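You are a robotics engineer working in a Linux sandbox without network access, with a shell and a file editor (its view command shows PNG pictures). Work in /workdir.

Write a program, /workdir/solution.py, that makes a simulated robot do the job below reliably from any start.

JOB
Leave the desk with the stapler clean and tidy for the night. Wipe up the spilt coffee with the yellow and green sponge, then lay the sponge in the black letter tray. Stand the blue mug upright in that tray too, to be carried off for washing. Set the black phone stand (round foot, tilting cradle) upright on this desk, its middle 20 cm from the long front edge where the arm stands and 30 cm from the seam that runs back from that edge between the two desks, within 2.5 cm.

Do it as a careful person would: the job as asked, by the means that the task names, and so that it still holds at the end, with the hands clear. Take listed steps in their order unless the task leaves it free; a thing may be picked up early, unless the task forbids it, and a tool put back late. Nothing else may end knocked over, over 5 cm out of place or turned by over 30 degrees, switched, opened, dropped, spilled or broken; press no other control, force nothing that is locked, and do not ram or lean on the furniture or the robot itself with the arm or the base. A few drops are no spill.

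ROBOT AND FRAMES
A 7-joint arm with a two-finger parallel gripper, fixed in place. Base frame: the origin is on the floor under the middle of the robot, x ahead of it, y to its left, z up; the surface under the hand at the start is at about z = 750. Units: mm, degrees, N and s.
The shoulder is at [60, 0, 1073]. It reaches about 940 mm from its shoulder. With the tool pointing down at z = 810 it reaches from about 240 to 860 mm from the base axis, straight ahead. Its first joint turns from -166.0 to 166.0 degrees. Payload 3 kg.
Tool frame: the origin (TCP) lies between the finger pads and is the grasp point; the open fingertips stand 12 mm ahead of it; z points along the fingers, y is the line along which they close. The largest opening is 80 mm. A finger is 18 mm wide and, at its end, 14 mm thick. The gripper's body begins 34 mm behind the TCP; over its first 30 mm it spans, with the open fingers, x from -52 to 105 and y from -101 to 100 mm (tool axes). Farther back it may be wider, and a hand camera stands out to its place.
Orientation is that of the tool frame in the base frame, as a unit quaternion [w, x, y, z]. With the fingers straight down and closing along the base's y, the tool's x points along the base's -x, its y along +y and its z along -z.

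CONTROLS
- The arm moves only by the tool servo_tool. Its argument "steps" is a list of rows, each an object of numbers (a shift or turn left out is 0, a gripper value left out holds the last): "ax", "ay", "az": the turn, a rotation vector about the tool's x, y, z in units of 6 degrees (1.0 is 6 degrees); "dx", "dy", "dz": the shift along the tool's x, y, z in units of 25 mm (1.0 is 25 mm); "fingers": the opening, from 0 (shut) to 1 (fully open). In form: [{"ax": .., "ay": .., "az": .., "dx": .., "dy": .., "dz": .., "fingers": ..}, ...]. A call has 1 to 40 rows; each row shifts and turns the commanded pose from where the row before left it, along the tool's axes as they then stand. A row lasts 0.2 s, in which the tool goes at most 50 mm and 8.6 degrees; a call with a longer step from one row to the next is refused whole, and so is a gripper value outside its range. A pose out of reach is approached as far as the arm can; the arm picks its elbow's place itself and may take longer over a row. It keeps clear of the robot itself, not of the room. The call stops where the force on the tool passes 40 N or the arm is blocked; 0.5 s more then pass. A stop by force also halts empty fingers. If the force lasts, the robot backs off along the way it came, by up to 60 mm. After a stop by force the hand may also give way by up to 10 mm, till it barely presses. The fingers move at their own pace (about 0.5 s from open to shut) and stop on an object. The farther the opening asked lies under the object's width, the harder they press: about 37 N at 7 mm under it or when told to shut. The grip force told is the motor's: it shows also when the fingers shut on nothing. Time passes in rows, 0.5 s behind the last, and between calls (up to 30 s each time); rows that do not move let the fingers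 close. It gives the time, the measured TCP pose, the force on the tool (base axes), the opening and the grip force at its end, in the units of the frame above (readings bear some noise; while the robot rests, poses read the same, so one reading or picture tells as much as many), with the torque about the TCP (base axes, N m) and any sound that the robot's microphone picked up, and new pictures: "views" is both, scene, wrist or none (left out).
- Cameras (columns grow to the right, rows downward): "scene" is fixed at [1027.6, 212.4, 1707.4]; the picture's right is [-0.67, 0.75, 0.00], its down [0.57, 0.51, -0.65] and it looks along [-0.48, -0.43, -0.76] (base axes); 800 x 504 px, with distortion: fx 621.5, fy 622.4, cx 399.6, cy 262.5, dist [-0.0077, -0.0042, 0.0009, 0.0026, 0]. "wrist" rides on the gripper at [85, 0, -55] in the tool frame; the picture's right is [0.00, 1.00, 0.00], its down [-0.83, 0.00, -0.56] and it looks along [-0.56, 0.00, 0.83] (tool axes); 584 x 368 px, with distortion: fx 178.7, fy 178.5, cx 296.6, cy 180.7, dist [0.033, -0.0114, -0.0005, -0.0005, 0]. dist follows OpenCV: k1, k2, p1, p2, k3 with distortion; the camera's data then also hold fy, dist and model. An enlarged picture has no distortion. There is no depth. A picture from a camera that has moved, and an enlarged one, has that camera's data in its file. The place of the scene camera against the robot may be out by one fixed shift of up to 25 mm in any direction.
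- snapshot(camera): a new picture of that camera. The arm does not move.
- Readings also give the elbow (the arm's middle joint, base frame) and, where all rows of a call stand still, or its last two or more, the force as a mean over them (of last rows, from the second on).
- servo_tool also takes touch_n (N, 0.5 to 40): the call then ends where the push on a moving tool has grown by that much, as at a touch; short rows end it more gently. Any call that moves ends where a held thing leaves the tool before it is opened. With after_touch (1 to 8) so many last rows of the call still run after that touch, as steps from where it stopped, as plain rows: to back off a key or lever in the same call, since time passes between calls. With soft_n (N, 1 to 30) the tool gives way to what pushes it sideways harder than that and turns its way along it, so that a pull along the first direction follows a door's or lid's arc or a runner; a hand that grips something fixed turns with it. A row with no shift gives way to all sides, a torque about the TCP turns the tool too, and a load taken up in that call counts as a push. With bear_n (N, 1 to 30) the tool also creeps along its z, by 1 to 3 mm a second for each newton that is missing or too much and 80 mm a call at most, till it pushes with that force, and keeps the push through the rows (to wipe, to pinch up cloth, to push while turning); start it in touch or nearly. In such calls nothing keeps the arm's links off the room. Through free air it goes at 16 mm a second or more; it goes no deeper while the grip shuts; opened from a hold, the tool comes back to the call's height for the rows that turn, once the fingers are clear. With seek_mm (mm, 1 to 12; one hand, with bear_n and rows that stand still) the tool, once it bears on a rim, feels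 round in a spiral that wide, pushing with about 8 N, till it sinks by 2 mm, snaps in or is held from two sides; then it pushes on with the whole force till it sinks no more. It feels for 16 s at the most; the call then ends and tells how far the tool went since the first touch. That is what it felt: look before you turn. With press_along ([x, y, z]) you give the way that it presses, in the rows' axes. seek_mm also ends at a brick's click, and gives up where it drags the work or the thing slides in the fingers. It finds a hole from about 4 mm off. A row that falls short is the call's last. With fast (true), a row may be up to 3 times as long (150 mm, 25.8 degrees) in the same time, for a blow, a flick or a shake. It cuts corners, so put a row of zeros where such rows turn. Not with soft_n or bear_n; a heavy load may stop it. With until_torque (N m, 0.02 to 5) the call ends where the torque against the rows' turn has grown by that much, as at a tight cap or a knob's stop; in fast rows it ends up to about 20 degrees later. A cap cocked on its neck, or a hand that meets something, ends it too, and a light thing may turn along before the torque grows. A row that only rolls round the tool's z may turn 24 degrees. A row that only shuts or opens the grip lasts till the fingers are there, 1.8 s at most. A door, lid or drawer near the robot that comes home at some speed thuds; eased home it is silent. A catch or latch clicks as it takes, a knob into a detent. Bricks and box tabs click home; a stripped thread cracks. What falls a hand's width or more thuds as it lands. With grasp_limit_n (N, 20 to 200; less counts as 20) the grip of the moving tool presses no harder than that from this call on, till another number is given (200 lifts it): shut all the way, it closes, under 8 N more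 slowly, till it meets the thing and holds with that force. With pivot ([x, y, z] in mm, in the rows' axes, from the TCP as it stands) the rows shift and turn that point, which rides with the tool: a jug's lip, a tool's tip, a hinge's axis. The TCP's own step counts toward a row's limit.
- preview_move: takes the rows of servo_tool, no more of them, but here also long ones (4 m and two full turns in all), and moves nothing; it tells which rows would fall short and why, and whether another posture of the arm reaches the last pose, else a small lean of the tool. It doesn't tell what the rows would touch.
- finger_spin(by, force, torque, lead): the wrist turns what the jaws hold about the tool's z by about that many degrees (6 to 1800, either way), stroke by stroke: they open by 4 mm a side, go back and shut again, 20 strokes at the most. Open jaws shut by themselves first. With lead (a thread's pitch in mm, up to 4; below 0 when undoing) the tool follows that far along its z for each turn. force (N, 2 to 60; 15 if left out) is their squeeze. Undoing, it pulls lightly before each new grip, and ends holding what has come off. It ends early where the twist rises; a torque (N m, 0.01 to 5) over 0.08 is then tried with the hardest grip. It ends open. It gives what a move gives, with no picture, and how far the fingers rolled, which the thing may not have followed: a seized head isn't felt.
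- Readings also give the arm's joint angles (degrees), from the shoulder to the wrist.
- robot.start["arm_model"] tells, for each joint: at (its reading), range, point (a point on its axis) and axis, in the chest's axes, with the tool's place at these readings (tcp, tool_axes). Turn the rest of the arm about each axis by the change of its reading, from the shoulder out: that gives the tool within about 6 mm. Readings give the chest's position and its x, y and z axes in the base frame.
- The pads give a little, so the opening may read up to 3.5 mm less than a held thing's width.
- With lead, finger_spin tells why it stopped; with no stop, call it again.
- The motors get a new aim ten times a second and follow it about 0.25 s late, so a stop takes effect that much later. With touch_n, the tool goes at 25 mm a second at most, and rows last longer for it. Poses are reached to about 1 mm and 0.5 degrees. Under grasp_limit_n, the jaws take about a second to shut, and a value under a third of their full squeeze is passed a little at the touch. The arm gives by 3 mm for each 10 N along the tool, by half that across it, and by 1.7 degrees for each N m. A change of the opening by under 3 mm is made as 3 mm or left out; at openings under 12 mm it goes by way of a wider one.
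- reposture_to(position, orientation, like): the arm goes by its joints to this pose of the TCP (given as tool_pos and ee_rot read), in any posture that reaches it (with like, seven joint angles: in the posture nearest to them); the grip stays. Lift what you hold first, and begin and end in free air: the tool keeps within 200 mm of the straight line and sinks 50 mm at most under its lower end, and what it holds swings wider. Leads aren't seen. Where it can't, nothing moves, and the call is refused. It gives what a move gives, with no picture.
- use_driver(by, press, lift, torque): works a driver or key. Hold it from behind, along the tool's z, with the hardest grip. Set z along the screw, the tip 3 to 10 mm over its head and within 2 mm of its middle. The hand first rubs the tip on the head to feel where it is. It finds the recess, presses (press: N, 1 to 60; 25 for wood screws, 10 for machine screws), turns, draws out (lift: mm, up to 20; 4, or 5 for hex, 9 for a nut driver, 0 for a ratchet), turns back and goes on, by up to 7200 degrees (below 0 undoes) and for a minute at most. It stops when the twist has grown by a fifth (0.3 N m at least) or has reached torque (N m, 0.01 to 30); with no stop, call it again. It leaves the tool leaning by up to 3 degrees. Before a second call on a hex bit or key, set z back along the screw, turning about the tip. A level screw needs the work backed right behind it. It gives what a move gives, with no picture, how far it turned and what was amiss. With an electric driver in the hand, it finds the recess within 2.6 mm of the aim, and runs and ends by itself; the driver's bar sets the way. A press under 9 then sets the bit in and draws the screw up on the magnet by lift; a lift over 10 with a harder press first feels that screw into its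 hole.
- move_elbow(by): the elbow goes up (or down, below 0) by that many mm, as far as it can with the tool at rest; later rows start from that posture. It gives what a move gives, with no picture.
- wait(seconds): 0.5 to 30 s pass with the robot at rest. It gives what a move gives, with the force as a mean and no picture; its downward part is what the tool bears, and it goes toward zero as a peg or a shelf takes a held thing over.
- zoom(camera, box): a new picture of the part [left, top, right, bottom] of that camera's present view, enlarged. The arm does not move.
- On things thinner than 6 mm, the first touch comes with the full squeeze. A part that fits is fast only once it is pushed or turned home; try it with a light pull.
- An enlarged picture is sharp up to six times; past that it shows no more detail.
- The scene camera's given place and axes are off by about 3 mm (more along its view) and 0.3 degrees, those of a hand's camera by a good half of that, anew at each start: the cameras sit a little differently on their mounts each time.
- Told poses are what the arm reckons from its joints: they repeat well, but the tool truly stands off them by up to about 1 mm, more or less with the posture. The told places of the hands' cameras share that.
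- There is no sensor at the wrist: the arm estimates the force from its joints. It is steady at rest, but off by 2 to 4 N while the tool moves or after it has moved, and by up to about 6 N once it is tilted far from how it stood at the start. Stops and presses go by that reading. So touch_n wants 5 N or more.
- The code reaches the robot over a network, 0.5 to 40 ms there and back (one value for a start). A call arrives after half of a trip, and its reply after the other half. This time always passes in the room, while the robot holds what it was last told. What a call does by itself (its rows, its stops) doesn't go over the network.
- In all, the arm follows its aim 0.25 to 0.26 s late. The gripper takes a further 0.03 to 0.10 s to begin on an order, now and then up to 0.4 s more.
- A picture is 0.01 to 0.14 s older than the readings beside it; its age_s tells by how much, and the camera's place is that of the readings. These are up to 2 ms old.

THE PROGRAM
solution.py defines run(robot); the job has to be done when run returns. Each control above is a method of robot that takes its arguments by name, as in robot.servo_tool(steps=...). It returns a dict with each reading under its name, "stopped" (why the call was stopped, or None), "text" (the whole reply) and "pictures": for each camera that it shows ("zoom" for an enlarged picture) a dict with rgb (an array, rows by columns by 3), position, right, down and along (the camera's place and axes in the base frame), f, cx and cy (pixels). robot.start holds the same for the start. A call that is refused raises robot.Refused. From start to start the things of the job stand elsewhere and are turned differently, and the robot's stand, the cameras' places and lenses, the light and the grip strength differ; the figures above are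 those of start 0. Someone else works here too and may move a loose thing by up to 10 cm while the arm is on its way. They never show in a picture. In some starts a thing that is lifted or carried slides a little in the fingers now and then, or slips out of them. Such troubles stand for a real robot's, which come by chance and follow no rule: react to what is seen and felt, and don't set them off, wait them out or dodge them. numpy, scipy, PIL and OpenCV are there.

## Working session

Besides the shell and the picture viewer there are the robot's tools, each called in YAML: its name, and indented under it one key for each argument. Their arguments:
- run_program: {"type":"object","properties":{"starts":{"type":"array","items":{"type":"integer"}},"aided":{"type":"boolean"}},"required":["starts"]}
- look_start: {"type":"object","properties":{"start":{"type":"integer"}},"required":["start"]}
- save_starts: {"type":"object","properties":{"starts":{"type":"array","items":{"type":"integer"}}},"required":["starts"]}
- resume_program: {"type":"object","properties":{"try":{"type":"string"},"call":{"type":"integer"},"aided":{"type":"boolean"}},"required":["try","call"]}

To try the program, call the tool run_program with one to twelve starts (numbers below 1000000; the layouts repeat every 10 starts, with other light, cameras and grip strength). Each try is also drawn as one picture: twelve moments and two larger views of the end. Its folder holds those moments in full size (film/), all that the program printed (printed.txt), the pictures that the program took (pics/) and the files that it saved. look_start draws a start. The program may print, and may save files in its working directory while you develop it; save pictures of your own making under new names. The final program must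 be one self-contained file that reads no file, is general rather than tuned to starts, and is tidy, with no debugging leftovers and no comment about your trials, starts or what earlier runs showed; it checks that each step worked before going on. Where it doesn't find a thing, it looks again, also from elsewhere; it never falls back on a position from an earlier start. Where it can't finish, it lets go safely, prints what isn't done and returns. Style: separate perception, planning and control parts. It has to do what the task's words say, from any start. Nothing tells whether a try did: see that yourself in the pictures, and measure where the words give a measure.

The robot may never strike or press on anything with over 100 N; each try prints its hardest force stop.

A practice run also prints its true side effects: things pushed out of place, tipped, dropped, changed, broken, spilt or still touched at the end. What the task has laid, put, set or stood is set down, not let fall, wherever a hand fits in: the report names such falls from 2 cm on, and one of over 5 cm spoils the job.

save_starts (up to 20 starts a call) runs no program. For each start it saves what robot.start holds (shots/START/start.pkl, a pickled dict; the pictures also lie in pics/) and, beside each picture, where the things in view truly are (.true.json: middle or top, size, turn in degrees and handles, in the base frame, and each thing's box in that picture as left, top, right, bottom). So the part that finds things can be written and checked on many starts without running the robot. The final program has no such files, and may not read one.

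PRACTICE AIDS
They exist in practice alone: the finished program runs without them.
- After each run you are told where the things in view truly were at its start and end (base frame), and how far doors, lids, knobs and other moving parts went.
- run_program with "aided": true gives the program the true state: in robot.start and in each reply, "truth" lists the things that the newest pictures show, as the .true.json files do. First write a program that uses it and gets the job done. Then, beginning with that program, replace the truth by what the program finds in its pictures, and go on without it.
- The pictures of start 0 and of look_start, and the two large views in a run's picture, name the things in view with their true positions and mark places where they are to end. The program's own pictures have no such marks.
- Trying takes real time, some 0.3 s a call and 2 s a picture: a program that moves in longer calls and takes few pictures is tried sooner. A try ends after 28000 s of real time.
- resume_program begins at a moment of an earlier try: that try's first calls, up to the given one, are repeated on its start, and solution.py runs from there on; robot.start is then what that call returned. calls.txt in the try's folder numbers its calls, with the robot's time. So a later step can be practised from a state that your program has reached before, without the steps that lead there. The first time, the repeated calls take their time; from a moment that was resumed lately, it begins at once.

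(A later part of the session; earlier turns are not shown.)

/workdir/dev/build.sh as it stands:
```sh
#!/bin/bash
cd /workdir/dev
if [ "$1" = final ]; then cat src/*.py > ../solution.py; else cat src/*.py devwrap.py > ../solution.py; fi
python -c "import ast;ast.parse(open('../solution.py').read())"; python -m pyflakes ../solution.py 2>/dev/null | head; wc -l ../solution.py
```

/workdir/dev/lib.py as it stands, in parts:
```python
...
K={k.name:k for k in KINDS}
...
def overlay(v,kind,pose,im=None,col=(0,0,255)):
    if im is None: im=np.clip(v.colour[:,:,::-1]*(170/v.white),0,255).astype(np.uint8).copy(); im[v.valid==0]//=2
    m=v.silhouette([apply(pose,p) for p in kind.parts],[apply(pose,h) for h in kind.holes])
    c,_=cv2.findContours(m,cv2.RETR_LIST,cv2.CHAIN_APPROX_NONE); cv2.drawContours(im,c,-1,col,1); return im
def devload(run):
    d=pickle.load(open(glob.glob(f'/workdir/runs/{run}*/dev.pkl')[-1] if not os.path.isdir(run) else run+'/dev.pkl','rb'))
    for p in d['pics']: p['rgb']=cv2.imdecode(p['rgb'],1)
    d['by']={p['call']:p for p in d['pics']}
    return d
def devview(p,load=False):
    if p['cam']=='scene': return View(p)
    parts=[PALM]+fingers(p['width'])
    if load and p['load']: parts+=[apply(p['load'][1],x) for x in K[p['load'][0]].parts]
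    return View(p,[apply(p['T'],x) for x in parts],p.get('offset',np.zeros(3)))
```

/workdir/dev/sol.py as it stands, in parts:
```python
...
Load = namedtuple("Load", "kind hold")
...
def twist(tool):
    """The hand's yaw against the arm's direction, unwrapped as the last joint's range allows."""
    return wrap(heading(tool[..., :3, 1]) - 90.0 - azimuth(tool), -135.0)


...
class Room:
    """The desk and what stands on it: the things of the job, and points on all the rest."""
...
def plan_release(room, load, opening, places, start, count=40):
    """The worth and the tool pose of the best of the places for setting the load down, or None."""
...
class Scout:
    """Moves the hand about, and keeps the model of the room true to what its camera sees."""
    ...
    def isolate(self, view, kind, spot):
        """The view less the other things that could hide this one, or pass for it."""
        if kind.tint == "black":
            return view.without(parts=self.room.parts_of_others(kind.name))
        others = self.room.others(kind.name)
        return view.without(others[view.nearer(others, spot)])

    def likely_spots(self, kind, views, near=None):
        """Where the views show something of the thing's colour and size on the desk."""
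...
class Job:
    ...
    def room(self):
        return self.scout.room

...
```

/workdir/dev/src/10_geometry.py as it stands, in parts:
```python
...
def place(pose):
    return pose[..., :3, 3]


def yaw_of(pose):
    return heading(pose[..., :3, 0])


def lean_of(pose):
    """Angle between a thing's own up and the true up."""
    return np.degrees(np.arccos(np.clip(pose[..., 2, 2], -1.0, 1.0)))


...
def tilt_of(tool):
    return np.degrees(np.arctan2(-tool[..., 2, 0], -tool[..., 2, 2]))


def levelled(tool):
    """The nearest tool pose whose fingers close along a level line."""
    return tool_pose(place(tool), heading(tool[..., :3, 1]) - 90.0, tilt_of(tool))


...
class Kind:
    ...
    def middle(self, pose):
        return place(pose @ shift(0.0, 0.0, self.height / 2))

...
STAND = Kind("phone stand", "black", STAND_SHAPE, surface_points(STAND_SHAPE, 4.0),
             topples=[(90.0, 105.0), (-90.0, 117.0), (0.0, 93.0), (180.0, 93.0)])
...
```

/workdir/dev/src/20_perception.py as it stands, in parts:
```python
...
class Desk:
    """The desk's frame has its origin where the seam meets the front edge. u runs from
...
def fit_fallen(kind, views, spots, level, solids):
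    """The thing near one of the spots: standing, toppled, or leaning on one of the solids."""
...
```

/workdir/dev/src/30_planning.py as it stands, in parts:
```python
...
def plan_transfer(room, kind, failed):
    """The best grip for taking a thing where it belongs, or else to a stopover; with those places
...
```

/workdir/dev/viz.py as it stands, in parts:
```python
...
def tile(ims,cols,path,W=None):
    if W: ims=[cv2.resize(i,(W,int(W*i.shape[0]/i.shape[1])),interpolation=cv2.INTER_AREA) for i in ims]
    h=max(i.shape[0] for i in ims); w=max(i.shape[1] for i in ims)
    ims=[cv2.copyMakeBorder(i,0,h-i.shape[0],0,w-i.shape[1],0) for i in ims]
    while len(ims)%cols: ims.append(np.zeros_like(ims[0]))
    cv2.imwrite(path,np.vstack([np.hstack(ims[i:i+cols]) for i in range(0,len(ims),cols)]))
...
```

```bash
cd /workdir/dev; cat src/40_control.py src/50_job.py
```

```text
# ======================================================================================
# Control
# ======================================================================================

ROWS_PER_CALL = 40
ROW_SHIFT_UNIT, ROW_TURN_UNIT = 25.0, 6.0
SURE_TOUCH = 16.0


def rows_along(poses, longest, widest=7.5):
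    """Servo rows from pose to pose, none longer than longest or turning by more than widest."""
    rows = []
    for a, b in zip(poses, poses[1:]):
        way = a[:3, :3].T @ (place(b) - place(a))
        spin = Rotation.from_matrix(a[:3, :3].T @ b[:3, :3]).as_rotvec()
        size = max(np.linalg.norm(way) / longest, np.degrees(np.linalg.norm(spin)) / widest)
        count = int(np.ceil(size - 1e-3))
        for i in range(count):
            step = Rotation.from_rotvec(-spin * i / count).apply(way) / count / ROW_SHIFT_UNIT
            angles = np.degrees(spin) / count / ROW_TURN_UNIT
            rows.append(dict(zip(("dx", "dy", "dz", "ax", "ay", "az"), map(float, (*step, *angles)))))
    return rows


class Arm:
    """The robot's controls in terms of poses, and what its hand holds."""

    def __init__(self, robot):
        self.robot = robot
        self.state = robot.start
        self.chain = Chain(robot.start["arm_model"])
        self.load = None
        self.camera_offset = np.zeros(3)

    @property
    def tool(self):
        pose = shift(*np.array(self.state["tool_pos"], float))
        pose[:3, :3] = Rotation.from_quat(np.roll(self.state["ee_rot"], -1)).as_matrix()
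        return pose

    @property
    def opening(self):
        return float(self.state["width"])

    @property
    def body(self):
        return body_points(self.opening, self.load)

    @property
    def is_gripping(self):
        return self.opening > 2.5 and self.state["finger_force"] > 4.0

    def call(self, control, **arguments):
        try:
            return getattr(self.robot, control)(**arguments)
        except self.robot.Refused as refusal:
            raise Setback(f"the robot refused a call: {refusal}") from refusal

    def servo(self, poses, step, **options):
        """Goes through the poses; tells why it stopped on the way, if it did."""
        rows = rows_along([self.tool, *poses], step)
        for first in range(0, len(rows), ROWS_PER_CALL):
            self.state = self.call("servo_tool", steps=rows[first:first + ROWS_PER_CALL], **options)
            stopped = self.state["stopped"]
            self.check_grip()
            if stopped:
                return stopped
        return None

    def check_grip(self):
        """A slack grip may be a slide that the fingers catch again, so it is read a second time."""
        if self.load and not self.is_gripping:
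            self.state = self.call("wait", seconds=0.7)
            if not self.is_gripping:
                raise Setback(f"the {self.load.kind.name} has slipped out of the fingers")

    def follow(self, poses, step=35.0):
        """Goes through the poses, and makes sure that it has arrived."""
        stopped = self.servo(poses, step)
        if not stopped and self.misses(poses[-1], 2.5, 1.0):
            stopped = self.servo(poses[-1:], 10.0)
        if stopped or self.misses(poses[-1], 6.0, 3.0):
            raise Setback(stopped or "the arm fell short of its aim")

    def misses(self, pose, length, angle):
        return np.linalg.norm(place(self.tool) - place(pose)) > length or angle_between(self.tool, pose) > angle

    def sweep(self, route):
        """Follows a route through free air. Where the wrist is nearly straight, the servo would
        wind up the forearm, so there it goes by stages and unwinds it between them."""
        stages = 1 + len(route) // 7 if wrist_state(route)[1].min() < 30.0 else 1
        for stage in np.array_split(route, stages):
            if stages > 1:
                self.unwind()
            self.follow(stage)

    def unwind(self):
        joints = np.array(self.state["joint angles"], float)
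        if abs(joints[4]) > 42.0:
            pose = {"position": list(self.state["tool_pos"]), "orientation": list(self.state["ee_rot"])}
            with contextlib.suppress(self.robot.Refused):
                for posture in self.chain.straightening(joints):
                    self.state = self.robot.reposture_to(like=posture.tolist(), **pose)
            self.check_grip()

    def rise(self, z, step=12.0):
        self.follow([moved(self.tool, max(z - place(self.tool)[2], 0.0) * UP)], step)

    def feel_down(self, pose, force=5.0):
        """Sinks slowly toward a pose; tells whether it touched something first. The force reading
        wanders, so a touch well short of the pose counts only if it comes twice at one height."""
        for _ in range(4):
            if not self.servo([pose], 3.0, touch_n=force):
                return False
            touch = self.tool
            if place(touch)[2] - place(pose)[2] < SURE_TOUCH:
                return True
            self.servo([moved(touch, 4.0 * UP)], 4.0)
            if self.servo([moved(touch, -5.0 * UP)], 2.0, touch_n=force):
                return True
        return True

    def set_fingers(self, opening):
        self.state = self.call("servo_tool", steps=[{"fingers": opening / FULL_OPENING}])

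    def view(self, picture):
        hand = [apply(self.tool, part) for part in [PALM] + fingers(self.opening)]
        return View(picture, hand, self.camera_offset)

    def look(self):
        """The hand camera's whole view."""
        return self.view(self.call("snapshot", camera="wrist")["pictures"]["wrist"])

    def look_closer(self, target, width):
        """An enlargement of the hand camera's view that shows this width round the target."""
        lens = self.robot.start["pictures"]["wrist"]
        whole = np.array(np.shape(lens["rgb"])[1::-1])
        x, y, depth = apply(inverse(self.tool @ CAMERA), target[None])[0]
        size = whole * np.clip(width * lens["f"] / depth / whole[1], 0.25, 0.9)
        corner = np.clip(np.array([x, y]) * lens["f"] / depth + (lens["cx"], lens["cy"]) - size / 2, 0.0, whole - size)
        box = [int(value) for value in (*corner, *(corner + size))]
        return self.view(self.call("zoom", camera="wrist", box=box)["pictures"]["zoom"])

    def look_from_room(self):
        return View(self.call("snapshot", camera="scene")["pictures"]["scene"])


# ======================================================================================
# The job
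# ======================================================================================

TRIES = 6
CARRY_HEIGHT = 25.0
WIPE_PRESS = 2.0
WIPE_ROUNDS = 4
CLEAN_BROWNNESS = 0.05
UPRIGHT_LEAN = 8.0

# How a thing is looked at: the camera's height, the width shown, the camera's offsets (side,
# back), the match that settles it and the least match that counts.
Inspection = namedtuple("Inspection", "height width offsets sure fair")
INSPECTIONS = {
    SPONGE: Inspection(280.0, 300.0, [(0.0, 30.0)], 0.8, 0.72),
    MUG: Inspection(300.0, 300.0, [(-80.0, 110.0), (80.0, 110.0)], 0.75, 0.66),
    TRAY: Inspection(420.0, 600.0, [(0.0, 60.0)], 0.76, 0.68),
    STAND: Inspection(280.0, 280.0, [(-60.0, 70.0), (60.0, 70.0), (60.0, 190.0), (-60.0, 190.0)], 0.82, 0.74)}

Step = namedtuple("Step", "name do holds")


class Scout:
    """Moves the hand about, and keeps the model of the room true to what its camera sees."""

    def __init__(self, arm):
        self.arm = arm
        self.room = None
        self.doubted = set()   # things that may have been moved
        self.upset = set()     # things that may no longer stand upright
        self.leeway = dict.fromkeys(KINDS, 1.0)

    def travel(self, end):
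        route = plan_route(self.room, self.arm.tool, end, self.arm.opening, self.arm.load)
        if route is None:
            raise Setback("there is no free way")
        self.arm.sweep(route[1:] if self.arm.load else np.concatenate([route[1:-1:2], route[-2:]]))

    def move_to_view(self, target, height, **offsets):
        viewpoint = plan_viewpoint(self.room, target, height, self.arm.body, **offsets)
        if viewpoint is None:
            raise Setback("there is no place to look from")
        self.travel(viewpoint)

    def move_high_up(self, facing):
        facing = np.clip(facing, -150.0, 150.0)
        viewpoint = tool_pose(SHOULDER + 400.0 * direction(facing) + 110.0 * UP, facing, -13.0)
        if self.room:
            self.travel(viewpoint)
        else:
            self.arm.rise(1120.0, 35.0)
            self.arm.sweep(between(self.arm.tool, viewpoint, 35.0)[1:])

    def view_from_high_up(self, facing):
        self.move_high_up(facing)
        return self.arm.look()

    def overview(self):
        return [self.view_from_high_up(heading(self.room.desk.point(300.0, v) - SHOULDER)) for v in (300.0, 600.0, 950.0)]

    def find_landmark(self):
        """A point on the right desk, which is the one that bears the sponge and the mug."""
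        facing = azimuth(self.arm.tool)
        for swing in (None, 0.0, -45.0, 45.0, -90.0, 90.0):
            view = self.arm.look_from_room() if swing is None else self.view_from_high_up(facing + swing)
            landmarks = [point for kind in (SPONGE, MUG)
                         for point in patches([view], kind.tint, DESK_Z + 30.0, 1500.0)[:1]
                         if np.linalg.norm(point - SHOULDER) < 1100.0]
            if landmarks:
                return np.mean(landmarks, 0)
        raise Setback("neither the sponge nor the mug is to be seen")

    def survey(self):
        """Finds the desk and all that stands on it."""
        self.room = None
        self.arm.set_fingers(FULL_OPENING)
        inside, views = self.find_landmark(), []
        for swing in (35.0, 5.0, -25.0, 65.0, -55.0):
            views.append(self.view_from_high_up(heading(inside - SHOULDER) + swing))
            offset = camera_offset(views, self.arm.tool, self.arm.opening) if len(views) >= 3 else None
            if offset is not None:
                self.arm.camera_offset = self.arm.camera_offset + offset
                for view in views:
                    view.position = view.position + view.axes @ offset
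                break
        desk = find_desk(views, inside)
        if desk is None:
            raise Setback("the desk's edge and seam are not to be seen")
        self.room = Room(desk)
        for kind in KINDS:
            with contextlib.suppress(Setback):
                self.locate(kind, views)
        with contextlib.suppress(Setback):
            self.locate_spill(views)

    def locate_spill(self, views):
        spill = find_spill(views, self.room.desk)
        if spill is not None:
            close_views = []
            for side in (-60.0, 60.0):
                self.move_to_view(spill.mean(0), 280.0, side=side, back=30.0)
                close_views.append(self.arm.look())
            spill = find_spill(close_views, self.room.desk)
        if spill is None:
            raise Setback("the spill is not to be seen")
        self.room.spill = spill

    def isolate(self, view, kind, spot):
        """The view less the other things that could hide this one, or pass for it."""
        if kind.tint == "black":
            return view.without(self.room.lookalikes, self.room.parts_of_others(kind), radius=22.0)
        others = self.room.others(kind)
        return view.without(others[view.nearer(others, spot)])

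    def likely_spots(self, kind, views, near=None):
        """Where the views show something of the thing's colour and size on the desk."""
        def area(points):
            on_desk = self.room.desk.holds(points, -30.0 if kind.tint != "black" else 5.0)
            return on_desk & (near is None or np.linalg.norm((points - near)[..., :2], axis=-1) < 140.0)

        if kind.tint != "black":
            return [spot for spot in patches(views, kind.tint, DESK_Z + kind.height / 2, 600.0) if area(spot)][:3]
        views = [self.isolate(view, kind, near) for view in views]
        if kind is TRAY:
            return black_spots(views, area, 110.0, 200.0, DESK_Z + 20.0)
        return black_spots(views, area, 22.0, 110.0 if near is None else 20.0, DESK_Z + 8.0)

    def inspect(self, kind, spot):
        """Looks closely round a spot. Gives the best sighting of the thing there, if any, and the views."""
        inspection, target, views = INSPECTIONS[kind], np.array([spot[0], spot[1], DESK_Z + 20.0]), []
        for side, back in inspection.offsets:
            self.move_to_view(target, inspection.height, side=side, back=back)
            views.append(self.arm.look_closer(target - 25.0 * self.room.desk.inward, inspection.width))
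        spots = self.likely_spots(kind, views, target)
        if not spots:
            return None, views
        level = DESK_Z if kind is TRAY else self.room.level_under(spots[0])
        isolated = [self.isolate(view, kind, spots[0]) for view in views]
        if kind in self.upset:
            sighting = fit_fallen(kind, isolated, spots[:3], level, self.room.clutter)
        else:
            sighting = fit_resting(kind, isolated, spots, shift(0.0, 0.0, level))
        return sighting if sighting.seen > 0.5 and sighting.match > inspection.fair else None, views

    def locate(self, kind, views=None):
        """Finds a thing where it was last seen, or else wherever the desk shows its like."""
        room, found, doubted = self.room, [], kind in self.doubted
        self.doubted.discard(kind)

        def spots():
            if kind in room.things:
                yield kind.middle(room.things[kind])
            yield from self.likely_spots(kind, views or self.overview())[:4]

        for spot in spots():
            sighting, close_views = self.inspect(kind, spot)
            if sighting and np.linalg.norm((kind.middle(sighting.pose) - spot)[:2]) > 60.0:
                sighting, close_views = self.inspect(kind, kind.middle(sighting.pose))
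            if sighting:
                found.append((sighting, close_views))
                if sighting.match > INSPECTIONS[kind].sure:
                    break
        if not found:
            self.upset |= {kind} & set(room.things)
            raise Setback(f"the {kind.name} is not to be found")
        sighting, close_views = max(found, key=lambda entry: entry[0].match)
        before, room.things[kind] = room.things.get(kind), sighting.pose
        if doubted and distance(sighting.pose, before) < 6.0:
            self.leeway[kind] *= 2.5
        if kind is STAND:
            self.map_round_stand(close_views, first_time=before is None)
        return sighting.pose

    def map_round_stand(self, views, first_time):
        """The stand is among other things and near the partition, so these are measured closely."""
        room, middle = self.room, STAND.middle(self.room.things[STAND])
        if first_time:
            spots = np.reshape(self.likely_spots(STAND, views, middle), (-1, 3))
            room.lookalikes = spots[np.linalg.norm((spots - middle)[:, :2], axis=1) > 58.0] + 8.0 * UP
        room.desk.depth = measure_depth(views, room.desk)
        bare_views = [view.without(parts=room.parts_of_others(None)) for view in views]
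        room.map_clutter(raised_points(bare_views, middle), middle)

    def past_load(self, view):
        load = self.arm.load
        return view.without(apply(self.arm.tool @ load.hold, load.kind.points), radius=7.0) if load else view

    def check_surroundings(self, view):
        """Makes sure that the things near the hand still are where they were seen."""
        view = self.past_load(view)
        for kind, pose in self.room.things.items():
            away = distance(pose, self.arm.tool) - kind.radius
            if away < 150.0:
                clear_view = unobstructed(view, kind, pose, self.room.solids(kind))
                if has_moved(kind, clear_view, pose, self.leeway[kind] * max(1.0, away / 40.0)):
                    self.doubted.add(kind)
        if self.doubted:
            raise Setback(" and ".join(f"the {kind.name}" for kind in KINDS if kind in self.doubted) + " may have been moved")


class Job:
    """The steps of the job, the checks on them, and the handling that they share."""

    def __init__(self, robot):
        self.arm = Arm(robot)
        self.scout = Scout(self.arm)
        self.failed_grips = {kind: [] for kind in KINDS}

    @property
    def room(self):
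        return self.scout.room

    # ---- Handling ----------------------------------------------------------------------

    def pick_up(self, kind):
        """Takes a thing in such a grip that it can be set down where it belongs, or at least on
        its way there. Gives those places, and whether they are the final ones."""
        arm, scout = self.arm, self.scout
        for other in KINDS:
            if other is not kind and (other in scout.doubted or (other is TRAY and kind is not STAND)):
                scout.locate(other)
        pose = scout.locate(kind)
        plan = plan_transfer(self.room, kind, self.failed_grips[kind])
        if plan is None:
            raise Setback(f"there is no way to take the {kind.name}")
        grip, places, final = plan
        grasp = levelled(pose @ grip.tool)
        arm.set_fingers(grip.opening)
        scout.travel(hover_over(kind, pose, grasp))
        scout.check_surroundings(arm.look())
        self.close_on(kind, grip, grasp)
        arm.follow(plan_lift(self.room, arm.load, arm.opening, arm.tool, CARRY_HEIGHT), 8.0)
        self.update_hold(arm.look())
        return places, final

    def close_on(self, kind, grip, grasp):
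        """Lowers the open fingers round a thing and shuts them on it."""
        arm = self.arm
        self.scout.upset.add(kind)
        if arm.feel_down(grasp, 7.0) and arm.misses(grasp, 4.0, 3.0):
            self.failed_grips[kind].append(grip)
            raise Setback(f"the hand met something on its way down to the {kind.name}")
        self.scout.check_surroundings(arm.look())
        arm.set_fingers(grip.closed)
        if abs(arm.opening - grip.width) > 5.0 or not arm.is_gripping:
            self.failed_grips[kind].append(grip)
            arm.set_fingers(grip.opening)
            raise Setback(f"the fingers did not get the {kind.name}")
        arm.load = Load(kind, grip.hold)
        del self.room.things[kind]

    def update_hold(self, view):
        """Measures how a rigid thing now sits between the fingers; tells whether it has slid."""
        arm, (kind, hold) = self.arm, self.arm.load
        if kind is SPONGE:
            return False
        pose = arm.tool @ hold
        sighting = fit_held(kind, unobstructed(view, kind, pose, self.room.solids(kind)), arm.tool, hold)
        slid = np.linalg.norm(place(sighting.pose) - place(pose)) > 5.0 or angle_between(sighting.pose, pose) > 5.0
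        if slid and sighting.match > 0.8 and sighting.seen > 0.5 and sighting.gain > 0.04:
            arm.load = Load(kind, inverse(arm.tool) @ sighting.pose)
            return True
        return False

    def set_down(self, places, watchful=True):
        """Carries the load to the best of the places, lowers it till it stands, and lets go."""
        arm, kind = self.arm, self.arm.load.kind
        for _ in range(3):
            plan = plan_release(self.room, arm.load, self.opening_to_let_go(), places, arm.tool)
            if plan is None:
                raise Setback(f"there is no place for the {kind.name}")
            release = plan[1]
            in_tray = self.room.in_tray(place(release @ arm.load.hold))
            self.scout.travel(moved(release, (TRAY_HEIGHT + 18.0 if in_tray else CARRY_HEIGHT) * UP))
            view = arm.look()
            if not self.update_hold(view):
                break
        if watchful:
            self.scout.check_surroundings(view)
        if not arm.feel_down(moved(release, -12.0 * UP)):
            raise Setback(f"the {kind.name} found nothing to stand on")
        if place(arm.tool)[2] - place(release)[2] > 20.0:
            self.scout.doubted |= {TRAY} & set(self.room.things)
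            raise Setback(f"the {kind.name} met something on its way down")
        if lean_of(arm.tool @ arm.load.hold) < UPRIGHT_LEAN:
            self.scout.upset.discard(kind)
        self.let_go()

    def opening_to_let_go(self):
        return FULL_OPENING if self.arm.load.kind is SPONGE else min(self.arm.opening + 30.0, FULL_OPENING)

    def let_go(self):
        arm, kind = self.arm, self.arm.load.kind
        pose = arm.tool @ arm.load.hold
        arm.set_fingers(self.opening_to_let_go())
        arm.load = None
        self.room.things[kind] = pose = kind.resting(pose, self.room.level_under(kind.middle(pose)))
        arm.rise(place(hover_over(kind, pose, arm.tool))[2])

    def free_hand(self):
        """After a setback: sets down what the hand still holds, and lifts the hand clear."""
        arm = self.arm
        if arm.load and arm.is_gripping:
            try:
                kind, pose = arm.load.kind, arm.tool @ arm.load.hold
                arm.rise(place(arm.tool)[2] + 10.0)
                self.set_down(spare_places(self.room, kind, [np.eye(4), pose]), watchful=False)
            except Setback:
                if arm.load and arm.is_gripping:
                    arm.feel_down(moved(arm.tool, (DESK_Z - place(arm.tool)[2]) * UP))
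        if arm.load:
            self.let_go()
        arm.rise(DESK_Z + 140.0)

    # ---- The steps and their checks ----------------------------------------------------

    def wipe_up(self):
        arm = self.arm
        if not len(self.room.spill):
            self.scout.locate_spill(self.scout.overview())
        self.pick_up(SPONGE)
        strokes = plan_wipe(self.room, arm.load, arm.opening)
        if strokes is None:
            raise Setback("there is no room to wipe")
        self.scout.travel(moved(strokes[0], CARRY_HEIGHT * UP))
        arm.unwind()
        self.scout.check_surroundings(arm.look())
        for _ in range(WIPE_ROUNDS):
            if not arm.feel_down(moved(strokes[0], -10.0 * UP)):
                raise Setback("the sponge did not meet the desk")
            pressed = moved(strokes, (place(arm.tool)[2] - WIPE_PRESS - place(strokes[0])[2]) * UP)
            if lowest(pressed[0], np.vstack(fingers(arm.opening))) < DESK_Z + 2.5:
                raise Setback("the sponge has slid up between the fingers")
            arm.follow(pressed, 16.0)
            arm.rise(place(arm.tool)[2] + 12.0)
            strokes = strokes[::-1]

    def desk_is_clean(self):
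        spill = self.room.spill
        self.scout.move_to_view(spill.mean(0), 185.0, back=20.0, aim=24.0)
        brownness, seen = coffee_left(self.scout.past_load(self.arm.look()), spill)
        return brownness < CLEAN_BROWNNESS and seen > 0.8

    def put_away(self, kind):
        for _ in range(3):
            places, final = (final_places(self.room, kind), True) if self.arm.load else self.pick_up(kind)
            self.set_down(places)
            if final:
                return

    def is_in_tray(self, kind):
        if self.arm.load:
            return False
        self.scout.locate(TRAY)
        pose = self.scout.locate(kind)
        return self.room.in_tray(apply(pose, kind.corners)) and (kind is SPONGE or lean_of(pose) < UPRIGHT_LEAN)

    def stand_is_in_place(self):
        pose, goal = self.scout.locate(STAND), self.room.desk.point(GOAL_FROM_EDGE, GOAL_FROM_SEAM)
        return np.linalg.norm(place(pose) - goal) < GOAL_TOLERANCE / 2 and lean_of(pose) < UPRIGHT_LEAN

    def steps(self):
        steps = [Step("wipe up the coffee", self.wipe_up, self.desk_is_clean)]
        steps += [Step(f"put the {kind.name} in the tray", functools.partial(self.put_away, kind),
                       functools.partial(self.is_in_tray, kind)) for kind in (SPONGE, MUG)]
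        return steps + [Step("set the phone stand at its place", functools.partial(self.put_away, STAND),
                             self.stand_is_in_place)]

    def attempt(self, step, done=False):
        """Does a step, unless it is done, till its check passes; tells whether that came about."""
        for _ in range(TRIES):
            try:
                if not done:
                    step.do()
                if step.holds():
                    return True
                raise Setback("its check failed")
            except Setback as setback:
                print(f"Setback in trying to {step.name}: {setback}.")
                done = False
                with contextlib.suppress(Setback):
                    self.free_hand()
        return False

    def carry_out(self):
        """Does the job and then checks it all once more; gives the names of the steps left undone."""
        steps = self.steps()
        if not self.attempt(Step("survey the desk", self.scout.survey, lambda: True)):
            return [step.name for step in steps]
        done = [self.attempt(step) for step in steps]
        done = [worked and self.attempt(step, done=True) for step, worked in zip(steps, done)]
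        with contextlib.suppress(Setback):
            self.free_hand()
            self.scout.move_high_up(azimuth(self.arm.tool))
        return [step.name for step, worked in zip(steps, done) if not worked]


def run(robot):
    undone = Job(robot).carry_out()
    print("Not done: " + "; ".join(undone) + "." if undone else "The desk is clean and tidy.")
```

```bash
cd /workdir/dev; cat devwrap.py lg.sh lib.py sp.py exp.sh x1.py ed.py
```

```text
# ---- development wrapper ----
import pickle, time, traceback, sys, io
np.set_printoptions(precision=1, suppress=True, linewidth=200)
_LOG=open('log.txt','w'); _PICS=[]; _CNT=[0]; _ROB=[None]; _JOB=[None]; _TRUTH={}
def _log(*a):
    print('[%3d %5.1f]'%(_CNT[0],_ROB[0].clock),*a,file=_LOG); _LOG.flush()
def _ps(p):
    return '(%.1f %.1f %.1f y%.0f l%.0f)'%(*place(p),yaw_of(p),lean_of(p))
def _ts(p):
    return '(%.1f %.1f %.1f tw%.0f t%.0f)'%(*place(p),twist(p),tilt_of(p))
class _Proxy:
    def __init__(s,r): s.r=r; s.start=r.start; s.Refused=r.Refused; s.clock=0.; s.rel=None; s.last=r.start; s.note(r.start)
    def note(s,out):
        for t in out.get('truth',[]) or []:
            c=t.get('centre'); n=t['name']
            if c is None or (_JOB[0] and _JOB[0].arm.load and _JOB[0].arm.load.kind.name==n) or n not in('sponge','mug','phone stand','letter tray','stapler','phone clamp','camera ball head'): continue
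            key=np.array(list(c)+[t.get('yaw') or 0,t.get('tilt') or 0],float)
            if n not in _TRUTH: _TRUTH[n]=key
            if np.abs(_TRUTH[n]-key).max()>1.5 and _ROB[0]: _log('      TRUTH',n,key.astype(int).tolist()); _TRUTH[n]=key
    def __getattr__(s,name):
        f=getattr(s.r,name)
        def call(**kw):
            out=f(**kw); _CNT[0]+=1; s.clock=out.get('clock',s.clock)
            if name=='reposture_to': _log('   REPOSTURE',np.round(kw['like']).astype(int).tolist(),np.round(out['joint angles']).astype(int).tolist(),out['stopped'] or '')
            if name=='servo_tool':
                s.last=out
                _log('   servo',len(kw['steps']),{k:v for k,v in kw.items() if k not in('steps','press_along')} or '',np.round(out['tool_pos']).astype(int).tolist()[:2],out['tool_pos'][2],'F',np.round(out['wrist_force']).astype(int).tolist(),'w',out['width'],out['finger_force'],'q',np.round(out['joint angles']).astype(int).tolist(),(out['stopped'] or '').replace('the force on the tool changed by as much as was asked','TOUCH')[:110],out.get('sound') or '')
                if 'sound' in out['text'].lower() or 'hear' in out['text'].lower(): _log('   TEXT',out['text'][:400].replace('\n',' | '))
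            if name=='preview_move' and out.get('would fall short'): _log('   preview',str(out.get('would fall short'))[:200])
            for k,p in (out.get('pictures') or {}).items():
                a=_JOB[0].arm
                _PICS.append(dict(p,call=_CNT[0],cam=k,T=a.tool,offset=a.camera_offset,width=a.opening,load=a.load and (a.load.kind.name,a.load.hold),truth=out.get('truth'),rgb=cv2.imencode('.jpg',np.ascontiguousarray(p['rgb']),[1,97])[1]))
            s.note(out)
            ld=_JOB[0].arm.load
            if ld and name=='servo_tool':
                for t in out.get('truth') or []:
                    if t['name']==ld.kind.name and ld.kind is not SPONGE:
                        T=shift(*np.array(out['tool_pos'],float)); T[:3,:3]=Rotation.from_quat(np.roll(out['ee_rot'],-1)).as_matrix()
                        rel=apply(inverse(T),np.array([t['centre']],float))[0]
                        if s.rel is None or np.abs(rel-s.rel).max()>3: _log('      REL' if s.rel is None else '      SLID',rel,t.get('tilt')); s.rel=rel
            if not ld: s.rel=None
            return out
        return call
def _wrap_fn(name,fmt):
    f=globals()[name]
    def g(*a,**k):
        t=time.process_time(); r=f(*a,**k); _log(' ',name,fmt(a,r),'%.1fs'%(time.process_time()-t)); return r
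    globals()[name]=g
_sg=lambda a,r:'%s %s m%.2f s%.2f g%.2f'%(a[0].name,_ps(r.pose),r.match,r.seen,r.gain)
_wrap_fn('fit_resting',_sg)
_wrap_fn('fit_leaning',_sg)
_wrap_fn('fit_fallen',_sg)
_wrap_fn('fit_near',lambda a,r:_sg(a,r)+' d%.1f'%distance(r.pose,a[2]))
def _held(a,r):
    d=inverse(a[2])@r.pose@inverse(a[3]); return _sg(a,r)+' dx%.1f dz%.1f rot%.1f'%(d[0,3],d[2,3],np.degrees(np.arctan2(d[0,2],d[0,0])))
_wrap_fn('fit_held',_held)
_wrap_fn('find_desk',lambda a,r:r and (r.corner,'yaw %.2f depth %.1f'%(r.yaw,r.depth)))
_wrap_fn('find_spill',lambda a,r:None if r is None else (r.mean(0),len(r)*4))
_wrap_fn('coffee_left',lambda a,r:'%.3f %.2f'%r)
_wrap_fn('raised_points',lambda a,r:len(r))
def _pt(a,r):
    if not r: return a[1].name+' NONE'
    g=r[0]; T=levelled(a[0].things[a[1]]@g.tool)
    return a[1].name+' op%.0f width%.0f %s clear %.0f desk %.0f reach %.0f final %s'%(g.opening,g.width,_ts(T),a[0].gauge(body_points(g.opening),a[1])(T),desk_margin(T,g.opening),reach_margin(T),r[2])
_wrap_fn('plan_transfer',_pt)
def _route(a,r):
    if r is None: return None
    low=lowest(r,body_points(a[3],a[4]))-750
    return 'n%d len%.0f low %s'%(len(r),np.linalg.norm(np.diff(place(r),axis=0),axis=1).sum(),np.round(low[::3]).astype(int).tolist())
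_pr=plan_route
def plan_route(*a):
    t=time.process_time(); r=_pr(*a)
    if a[4] or r is None: _log('  route',_route(a,r),'%.1fs'%(time.process_time()-t))
    return r
_wrap_fn('plan_lift',lambda a,r:place(r[0])-place(a[3]))
_wrap_fn('camera_offset',lambda a,r:r)
_wrap_fn('measure_depth',lambda a,r:'%.1f'%r)
_wrap_fn('plan_wipe',lambda a,r:None if r is None else (len(r),_ts(r[0])))
def _wrap_m(C,name):
    f=getattr(C,name)
    def g(self,*a,**k):
        _log(name.upper(),*[x.name for x in a if isinstance(x,Kind)])
        try: return f(self,*a,**k)
        except Setback as e:
            if not hasattr(e,'seen'): e.seen=1; _log('!! SETBACK',e)
            raise
    g.__name__=name; setattr(C,name,g)
for _C in (Job,Scout):
    for _n in [n for n in vars(_C) if n in ('survey','locate','pick_up','set_down','free_hand','wipe_up','overview','desk_is_clean','is_in_tray','stand_is_in_place','let_go','right')]: _wrap_m(_C,_n)
_init=Job.__init__
def _init2(self,r): _init(self,r); _JOB[0]=self
Job.__init__=_init2
_run=run
def run(robot):
    p=_Proxy(robot); _ROB[0]=p; t=time.time()
    try: _run(p)
    except Exception: _log(traceback.format_exc()); print(traceback.format_exc()[-600:])
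    finally:
        j=_JOB[0]; R=j.room
        pickle.dump(dict(pics=_PICS,start=robot.start,spill=R and R.spill,desk=R and vars(R.desk),things=R and {k.name:v for k,v in R.things.items()},lookalikes=R and R.lookalikes,clutter=R and R.clutter),open('dev.pkl','wb'))
        _log('END real %.0f s'%(time.time()-t))
#!/bin/bash
# lg.sh RUN FROM TO : log lines between calls
awk -v a=$2 -v b=$3 '{n=substr($0,2,3)+0; if(n>=a&&n<=b) print}' /workdir/runs/*$1/log.txt | cut -c1-${4:-175} | sed 's/  */ /g'
import glob,pickle,time,sys,os
src=''.join(open(f).read() for f in sorted(glob.glob('/workdir/dev/src/*.py')))
open('/workdir/dev/sol.py','w').write(src)
from sol import *
import viz
np.set_printoptions(precision=2, suppress=True, linewidth=160)
K={k.name:k for k in KINDS}
def tool_of(p):
    T=np.eye(4); T[:3,3]=p['tool'][0]; T[:3,:3]=p['tool'][1]; return T
def mkview(p):
    if 'tool' not in p: return View(p)
    return View(p,[apply(tool_of(p),x) for x in [PALM]+fingers(p.get('width',80))])
def load(s):
    d=pickle.load(open(f'/workdir/runs/008_start{s}/data.pkl','rb'))
    return d
def cen(t): return np.array(t.get('centre',t.get('top')),float)
def truepose(name,T):
    if name=='sponge':
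        c=np.array(T[name]['corners']); e=[c[1]-c[0]+c[2]-c[3],c[2]-c[1]+c[3]-c[0]]; e=max(e,key=lambda v:np.linalg.norm(v[:2]))
        return standing(*cen(T[name])[:2],750,heading(e))
    if name=='mug':
        y=T[name]['yaw']; return standing(*(cen(T[name])-19*direction(y))[:2],750,y)
    t=T['letter tray' if name=='tray' else name]; return standing(*cen(t)[:2],750,t['yaw'])
def truedesk(T):
    t=T['front right desk']; yaw=t['yaw']+90; inw=direction(yaw); al=direction(yaw-90)
    return Desk(cen(t)-290*inw-600*al,inw,al,612)
def overlay(v,kind,pose,im=None,col=(0,0,255)):
    if im is None: im=np.clip(v.colour[:,:,::-1]*(170/v.white),0,255).astype(np.uint8).copy(); im[v.valid==0]//=2
    m=v.silhouette([apply(pose,p) for p in kind.parts],[apply(pose,h) for h in kind.holes])
    c,_=cv2.findContours(m,cv2.RETR_LIST,cv2.CHAIN_APPROX_NONE); cv2.drawContours(im,c,-1,col,1); return im
def devload(run):
    d=pickle.load(open(glob.glob(f'/workdir/runs/{run}*/dev.pkl')[-1] if not os.path.isdir(run) else run+'/dev.pkl','rb'))
    for p in d['pics']: p['rgb']=cv2.imdecode(p['rgb'],1)
    d['by']={p['call']:p for p in d['pics']}
    return d
def devview(p,load=False):
    if p['cam']=='scene': return View(p)
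    parts=[PALM]+fingers(p['width'])
    if load and p['load']: parts+=[apply(p['load'][1],x) for x in K[p['load'][0]].parts]
    return View(p,[apply(p['T'],x) for x in parts],p.get('offset',np.zeros(3)))
from lib import *
ims=[]; cache={}
for a in sys.argv[1:]:
    if not a.isdigit(): d=devload(a); tag=a[-3:]; continue
    p=d['by'][int(a)]; im=p['rgb'][:,:,::-1].copy(); cv2.putText(im,tag+':'+a,(5,20),0,0.7,(0,0,255),2); ims.append(im)
viz.tile(ims,3 if len(ims)!=4 else 2,'t.png',W=584)
#!/bin/bash
# exp.sh FILE : library + experiment as solution.py
cd /workdir/dev; cat src/*.py $1 > ../solution.py

def run(robot):
    arm=Arm(robot)
    def show(out,tag):
        T={t['name']:t for t in out.get('truth') or []}
        s=T.get('phone stand',{}); c=T.get('phone stand cradle',{})
        print(tag,np.round(out['tool_pos']),'w',out['width'],out['finger_force'],'F',np.round(out['wrist_force']),s.get('centre'),s.get('yaw'),s.get('tilt'),c.get('centre'),(out['stopped'] or '')[:30])
    robot.snapshot(camera='scene')
    T0=arm.tool
    for off in [(0,0,0.5),(0.8,-4.5,1),(1.6,-8.9,2)]+[(1.6,-8.9,z) for z in (6,10,14,18,22,26,30,34,40)]:
        arm.servo([moved(T0,off)],8.0); show(arm.state,off)
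def sub(path, old, new, count=1):
    s=open(path).read(); assert old in s,(path,old[:60]); open(path,'w').write(s.replace(old,new,count))
def cut(path, start, end, new):
    s=open(path).read(); i=s.index(start); j=s.index(end,i) if end else len(s); open(path,'w').write(s[:i]+new+s[j:])
g='/workdir/dev/src/10_geometry.py'; p='/workdir/dev/src/20_perception.py'; l='/workdir/dev/src/30_planning.py'; c='/workdir/dev/src/40_control.py'; j='/workdir/dev/src/50_job.py'
```

```bash
cd /workdir/dev; ./build.sh; ls ../runs/018_start115 ../runs/018_start117; ./lg.sh 018_start115 150 165 | head -50; ./lg.sh 018_start117 126 140 | head -40
```

```text
1847 ../solution.py
../runs/018_start115:
calls.txt
dev.pkl
film.png
log.txt
printed.txt
solution.py

../runs/018_start117:
calls.txt
dev.pkl
film.png
log.txt
printed.txt
solution.py
[150 290.7] servo 6 [322, 772] 887.9 F [0, 0, 0] w 0.0 22.2 q [49, 54, 28, 82, 0, 20, -41] stopped in row 4: the held thing left the tool; the commanded pose is now the me
[150 290.7] TRUTH phone stand [328, 772, 765, 175, 10]
[150 290.7] TRUTH stapler [274, 731, 763, 4, 0]
[150 290.7] !! SETBACK the phone stand has slipped out of the fingers
[150 290.7] FREE_HAND
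[150 290.7] LET_GO
[151 291.6] servo 1 [322, 772] 888.1 F [0, 0, 1] w 30.1 0.1 q [49, 54, 28, 82, 0, 20, -41] 
[152 292.4] servo 1 [322, 772] 889.4 F [0, 2, 1] w 30.1 0.0 q [49, 54, 28, 82, 0, 20, -41] 
[152 292.4] PICK_UP phone stand
[152 292.4] LOCATE phone stand
[153 294.3] servo 7 [346, 736] 959.6 F [-1, 0, 0] w 30.1 0.1 q [60, 44, 11, 75, -5, 48, -12] 
[154 295.7] servo 4 [360, 715] 1000.6 F [-1, 2, 1] w 30.1 0.0 q [63, 46, 7, 61, -5, 70, -2] 
[156 297.3] servo 5 [246, 754] 998.7 F [0, 0, 2] w 30.1 0.0 q [71, 47, 8, 60, -7, 71, 7] 
[158 298.4] servo 2 [233, 716] 1010.3 F [-1, 0, -2] w 30.1 0.0 q [69, 31, 9, 86, -7, 53, 9] 
[160 300.0] servo 5 [347, 678] 1011.1 F [-1, 0, 0] w 30.1 0.0 q [60, 31, 9, 86, -4, 53, -2] 
[161 300.0] fit_standing phone stand (335.2 782.8 750.0 y171 l0) m0.76 s1.00 g0.18 3.4s
[161 300.0] OVERVIEW
[162 307.9] servo 14 [192, 378] 1184.7 F [0, 0, 1] w 30.1 0.1 q [61, -20, 8, 121, 2, 92, -3] 
[164 309.8] servo 6 [327, 298] 1182.9 F [0, 0, 0] w 30.1 0.0 q [49, -20, -1, 121, 0, 92, 1] 
[126 230.6] servo 6 [260, 691] 877.5 F [-1, 2, 0] w 0.0 17.5 q [50, 39, 26, 105, 31, 14, -72] stopped in row 5: the held thing left the tool; the commanded pose is now the
[126 230.6] TRUTH phone stand [308, 667, 773, 60, 117]
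[126 230.6] !! SETBACK the phone stand has slipped out of the fingers
[126 230.6] FREE_HAND
[126 230.6] LET_GO
[127 231.6] servo 1 [260, 691] 877.6 F [-2, 1, 0] w 30.0 0.0 q [50, 39, 26, 105, 31, 14, -72] 
[128 232.5] servo 2 [260, 691] 890.2 F [-2, 2, -1] w 30.0 0.1 q [50, 38, 26, 106, 31, 15, -72] 
[128 232.5] PICK_UP phone stand
[128 232.5] LOCATE phone stand
[129 234.8] servo 9 [301, 676] 948.3 F [-2, 1, -2] w 30.0 0.1 q [75, 34, -6, 90, 7, 51, -20] 
[130 236.3] servo 5 [323, 667] 981.5 F [-1, 2, -3] w 30.0 0.1 q [74, 44, -9, 65, 5, 82, -7] 
[132 237.9] servo 5 [209, 702] 980.9 F [0, 1, -2] w 30.0 0.0 q [82, 44, -6, 65, 5, 82, 3] 
[134 239.5] servo 5 [179, 606] 1009.9 F [-1, 1, -2] w 30.0 0.1 q [88, 11, -9, 117, 2, 42, 5] 
[136 241.1] servo 5 [295, 571] 1010.3 F [-1, 2, -1] w 30.0 0.2 q [78, 11, -11, 117, 5, 42, -9] 
[137 241.1] fit_standing phone stand (327.2 657.0 750.0 y98 l0) m0.78 s1.00 g0.06 3.5s
[138 247.4] servo 5 [384, 638] 981.1 F [0, 2, -1] w 30.0 0.0 q [72, 44, -13, 65, 8, 82, -8] 
[140 249.0] servo 5 [273, 683] 980.2 F [0, 2, -2] w 30.0 0.1 q [79, 43, -10, 66, 8, 81, 2] 
```

```bash
cd /workdir/dev; cat > w1.py <<'EOF'
from lib import *
def mkroom(d):
    D=d['desk']; room=Room(Desk(D['corner'],D['inward'],D['along'],D['depth']))
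    for k,v in d['things'].items(): room.things[K[k]]=v
    room.spill=d['spill']; room.clutter=d['clutter']; return room
if __name__=='__main__':
  for run,calls in (('018_start115',(155,157,159,161)),('018_start117',(131,133,135,137))):
    d=devload(run); room=mkroom(d); room.things.pop(STAND,None)
    views=[devview(d['by'][c]) for c in calls]
    tr=[t for t in d['by'][calls[0]]['truth'] if t['name'].startswith('phone stand')]
    print([(t['name'],t.get('centre'),t.get('yaw'),t.get('tilt')) for t in tr])
    sc=Scout(None); sc.room=room
    target=np.array(tr[0]['centre'],float)+[15,-10,0]
    spots=sc.likely_spots(STAND,views,target); print(np.round(spots))
    iso=[sc.isolate(v,STAND,spots[0]) for v in views]
    t=time.time(); s=fit_fallen(STAND,iso,spots[:3],750,room.clutter); print(time.time()-t)
    print(STAND.middle(s.pose),place(s.pose),yaw_of(s.pose),lean_of(s.pose),s.match,s.seen)
    viz.tile([overlay(v,STAND,s.pose) for v in views],2,'t%s.png'%run[-1],W=584)
    room.things[STAND]=s.pose
    t=time.time(); plan=plan_transfer(room,STAND,[]); print('transfer',time.time()-t, plan and (plan[0][2:],plan[2],len(plan[1].poses)))
    if plan:
        T=levelled(s.pose@plan[0].tool); print(place(T),twist(T),tilt_of(T))
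        r=plan_release(room,Load(STAND,plan[0].hold),plan[0].opening,plan[1],T); print(r[0],place(r[1]),twist(r[1]),tilt_of(r[1]),lean_of(r[1]@plan[0].hold))
EOF
python w1.py
```

```text
[('phone stand', [329.0, 772.0, 765.0], 175.0, 10), ('phone stand cradle', [331.0, 772.0, 792.0], None, None)]
[[257. 814. 758.]
 [245. 798. 758.]
 [341. 788. 758.]
 [243. 778. 758.]
 [321. 790. 758.]
 [265. 794. 758.]
 [237. 818. 758.]
 [257. 834. 758.]
 [361. 790. 758.]
 [275. 824. 758.]
 [339. 768. 758.]
 [225. 788. 758.]
 [339. 808. 758.]
 [263. 774. 758.]
 [319. 770. 758.]
 [359. 770. 758.]]
11.913540124893188
[252.83 805.35 763.47] [248.83 777.8  777.66] 171.75 117.0 0.8342509181920889 0.926277158418278
transfer 0.3618786334991455 None
[('phone stand', [308.0, 667.0, 773.0], 60.0, 117), ('phone stand cradle', [329.0, 652.0, 765.0], None, None)]
[[332. 650. 758.]
 [328. 670. 758.]
 [312. 658. 758.]
 [348. 662. 758.]
 [308. 678. 758.]
 [316. 638. 758.]
 [324. 690. 758.]
 [344. 634. 758.]
 [344. 682. 758.]
 [292. 664. 758.]
 [296. 644. 758.]
 [328. 622. 758.]]
12.324068546295166
[323.52 654.69 763.47] [299.92 669.47 777.66] 57.937499999999986 117.0 0.8741606010155243 0.5258122793488187
transfer 0.16152501106262207 None
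```

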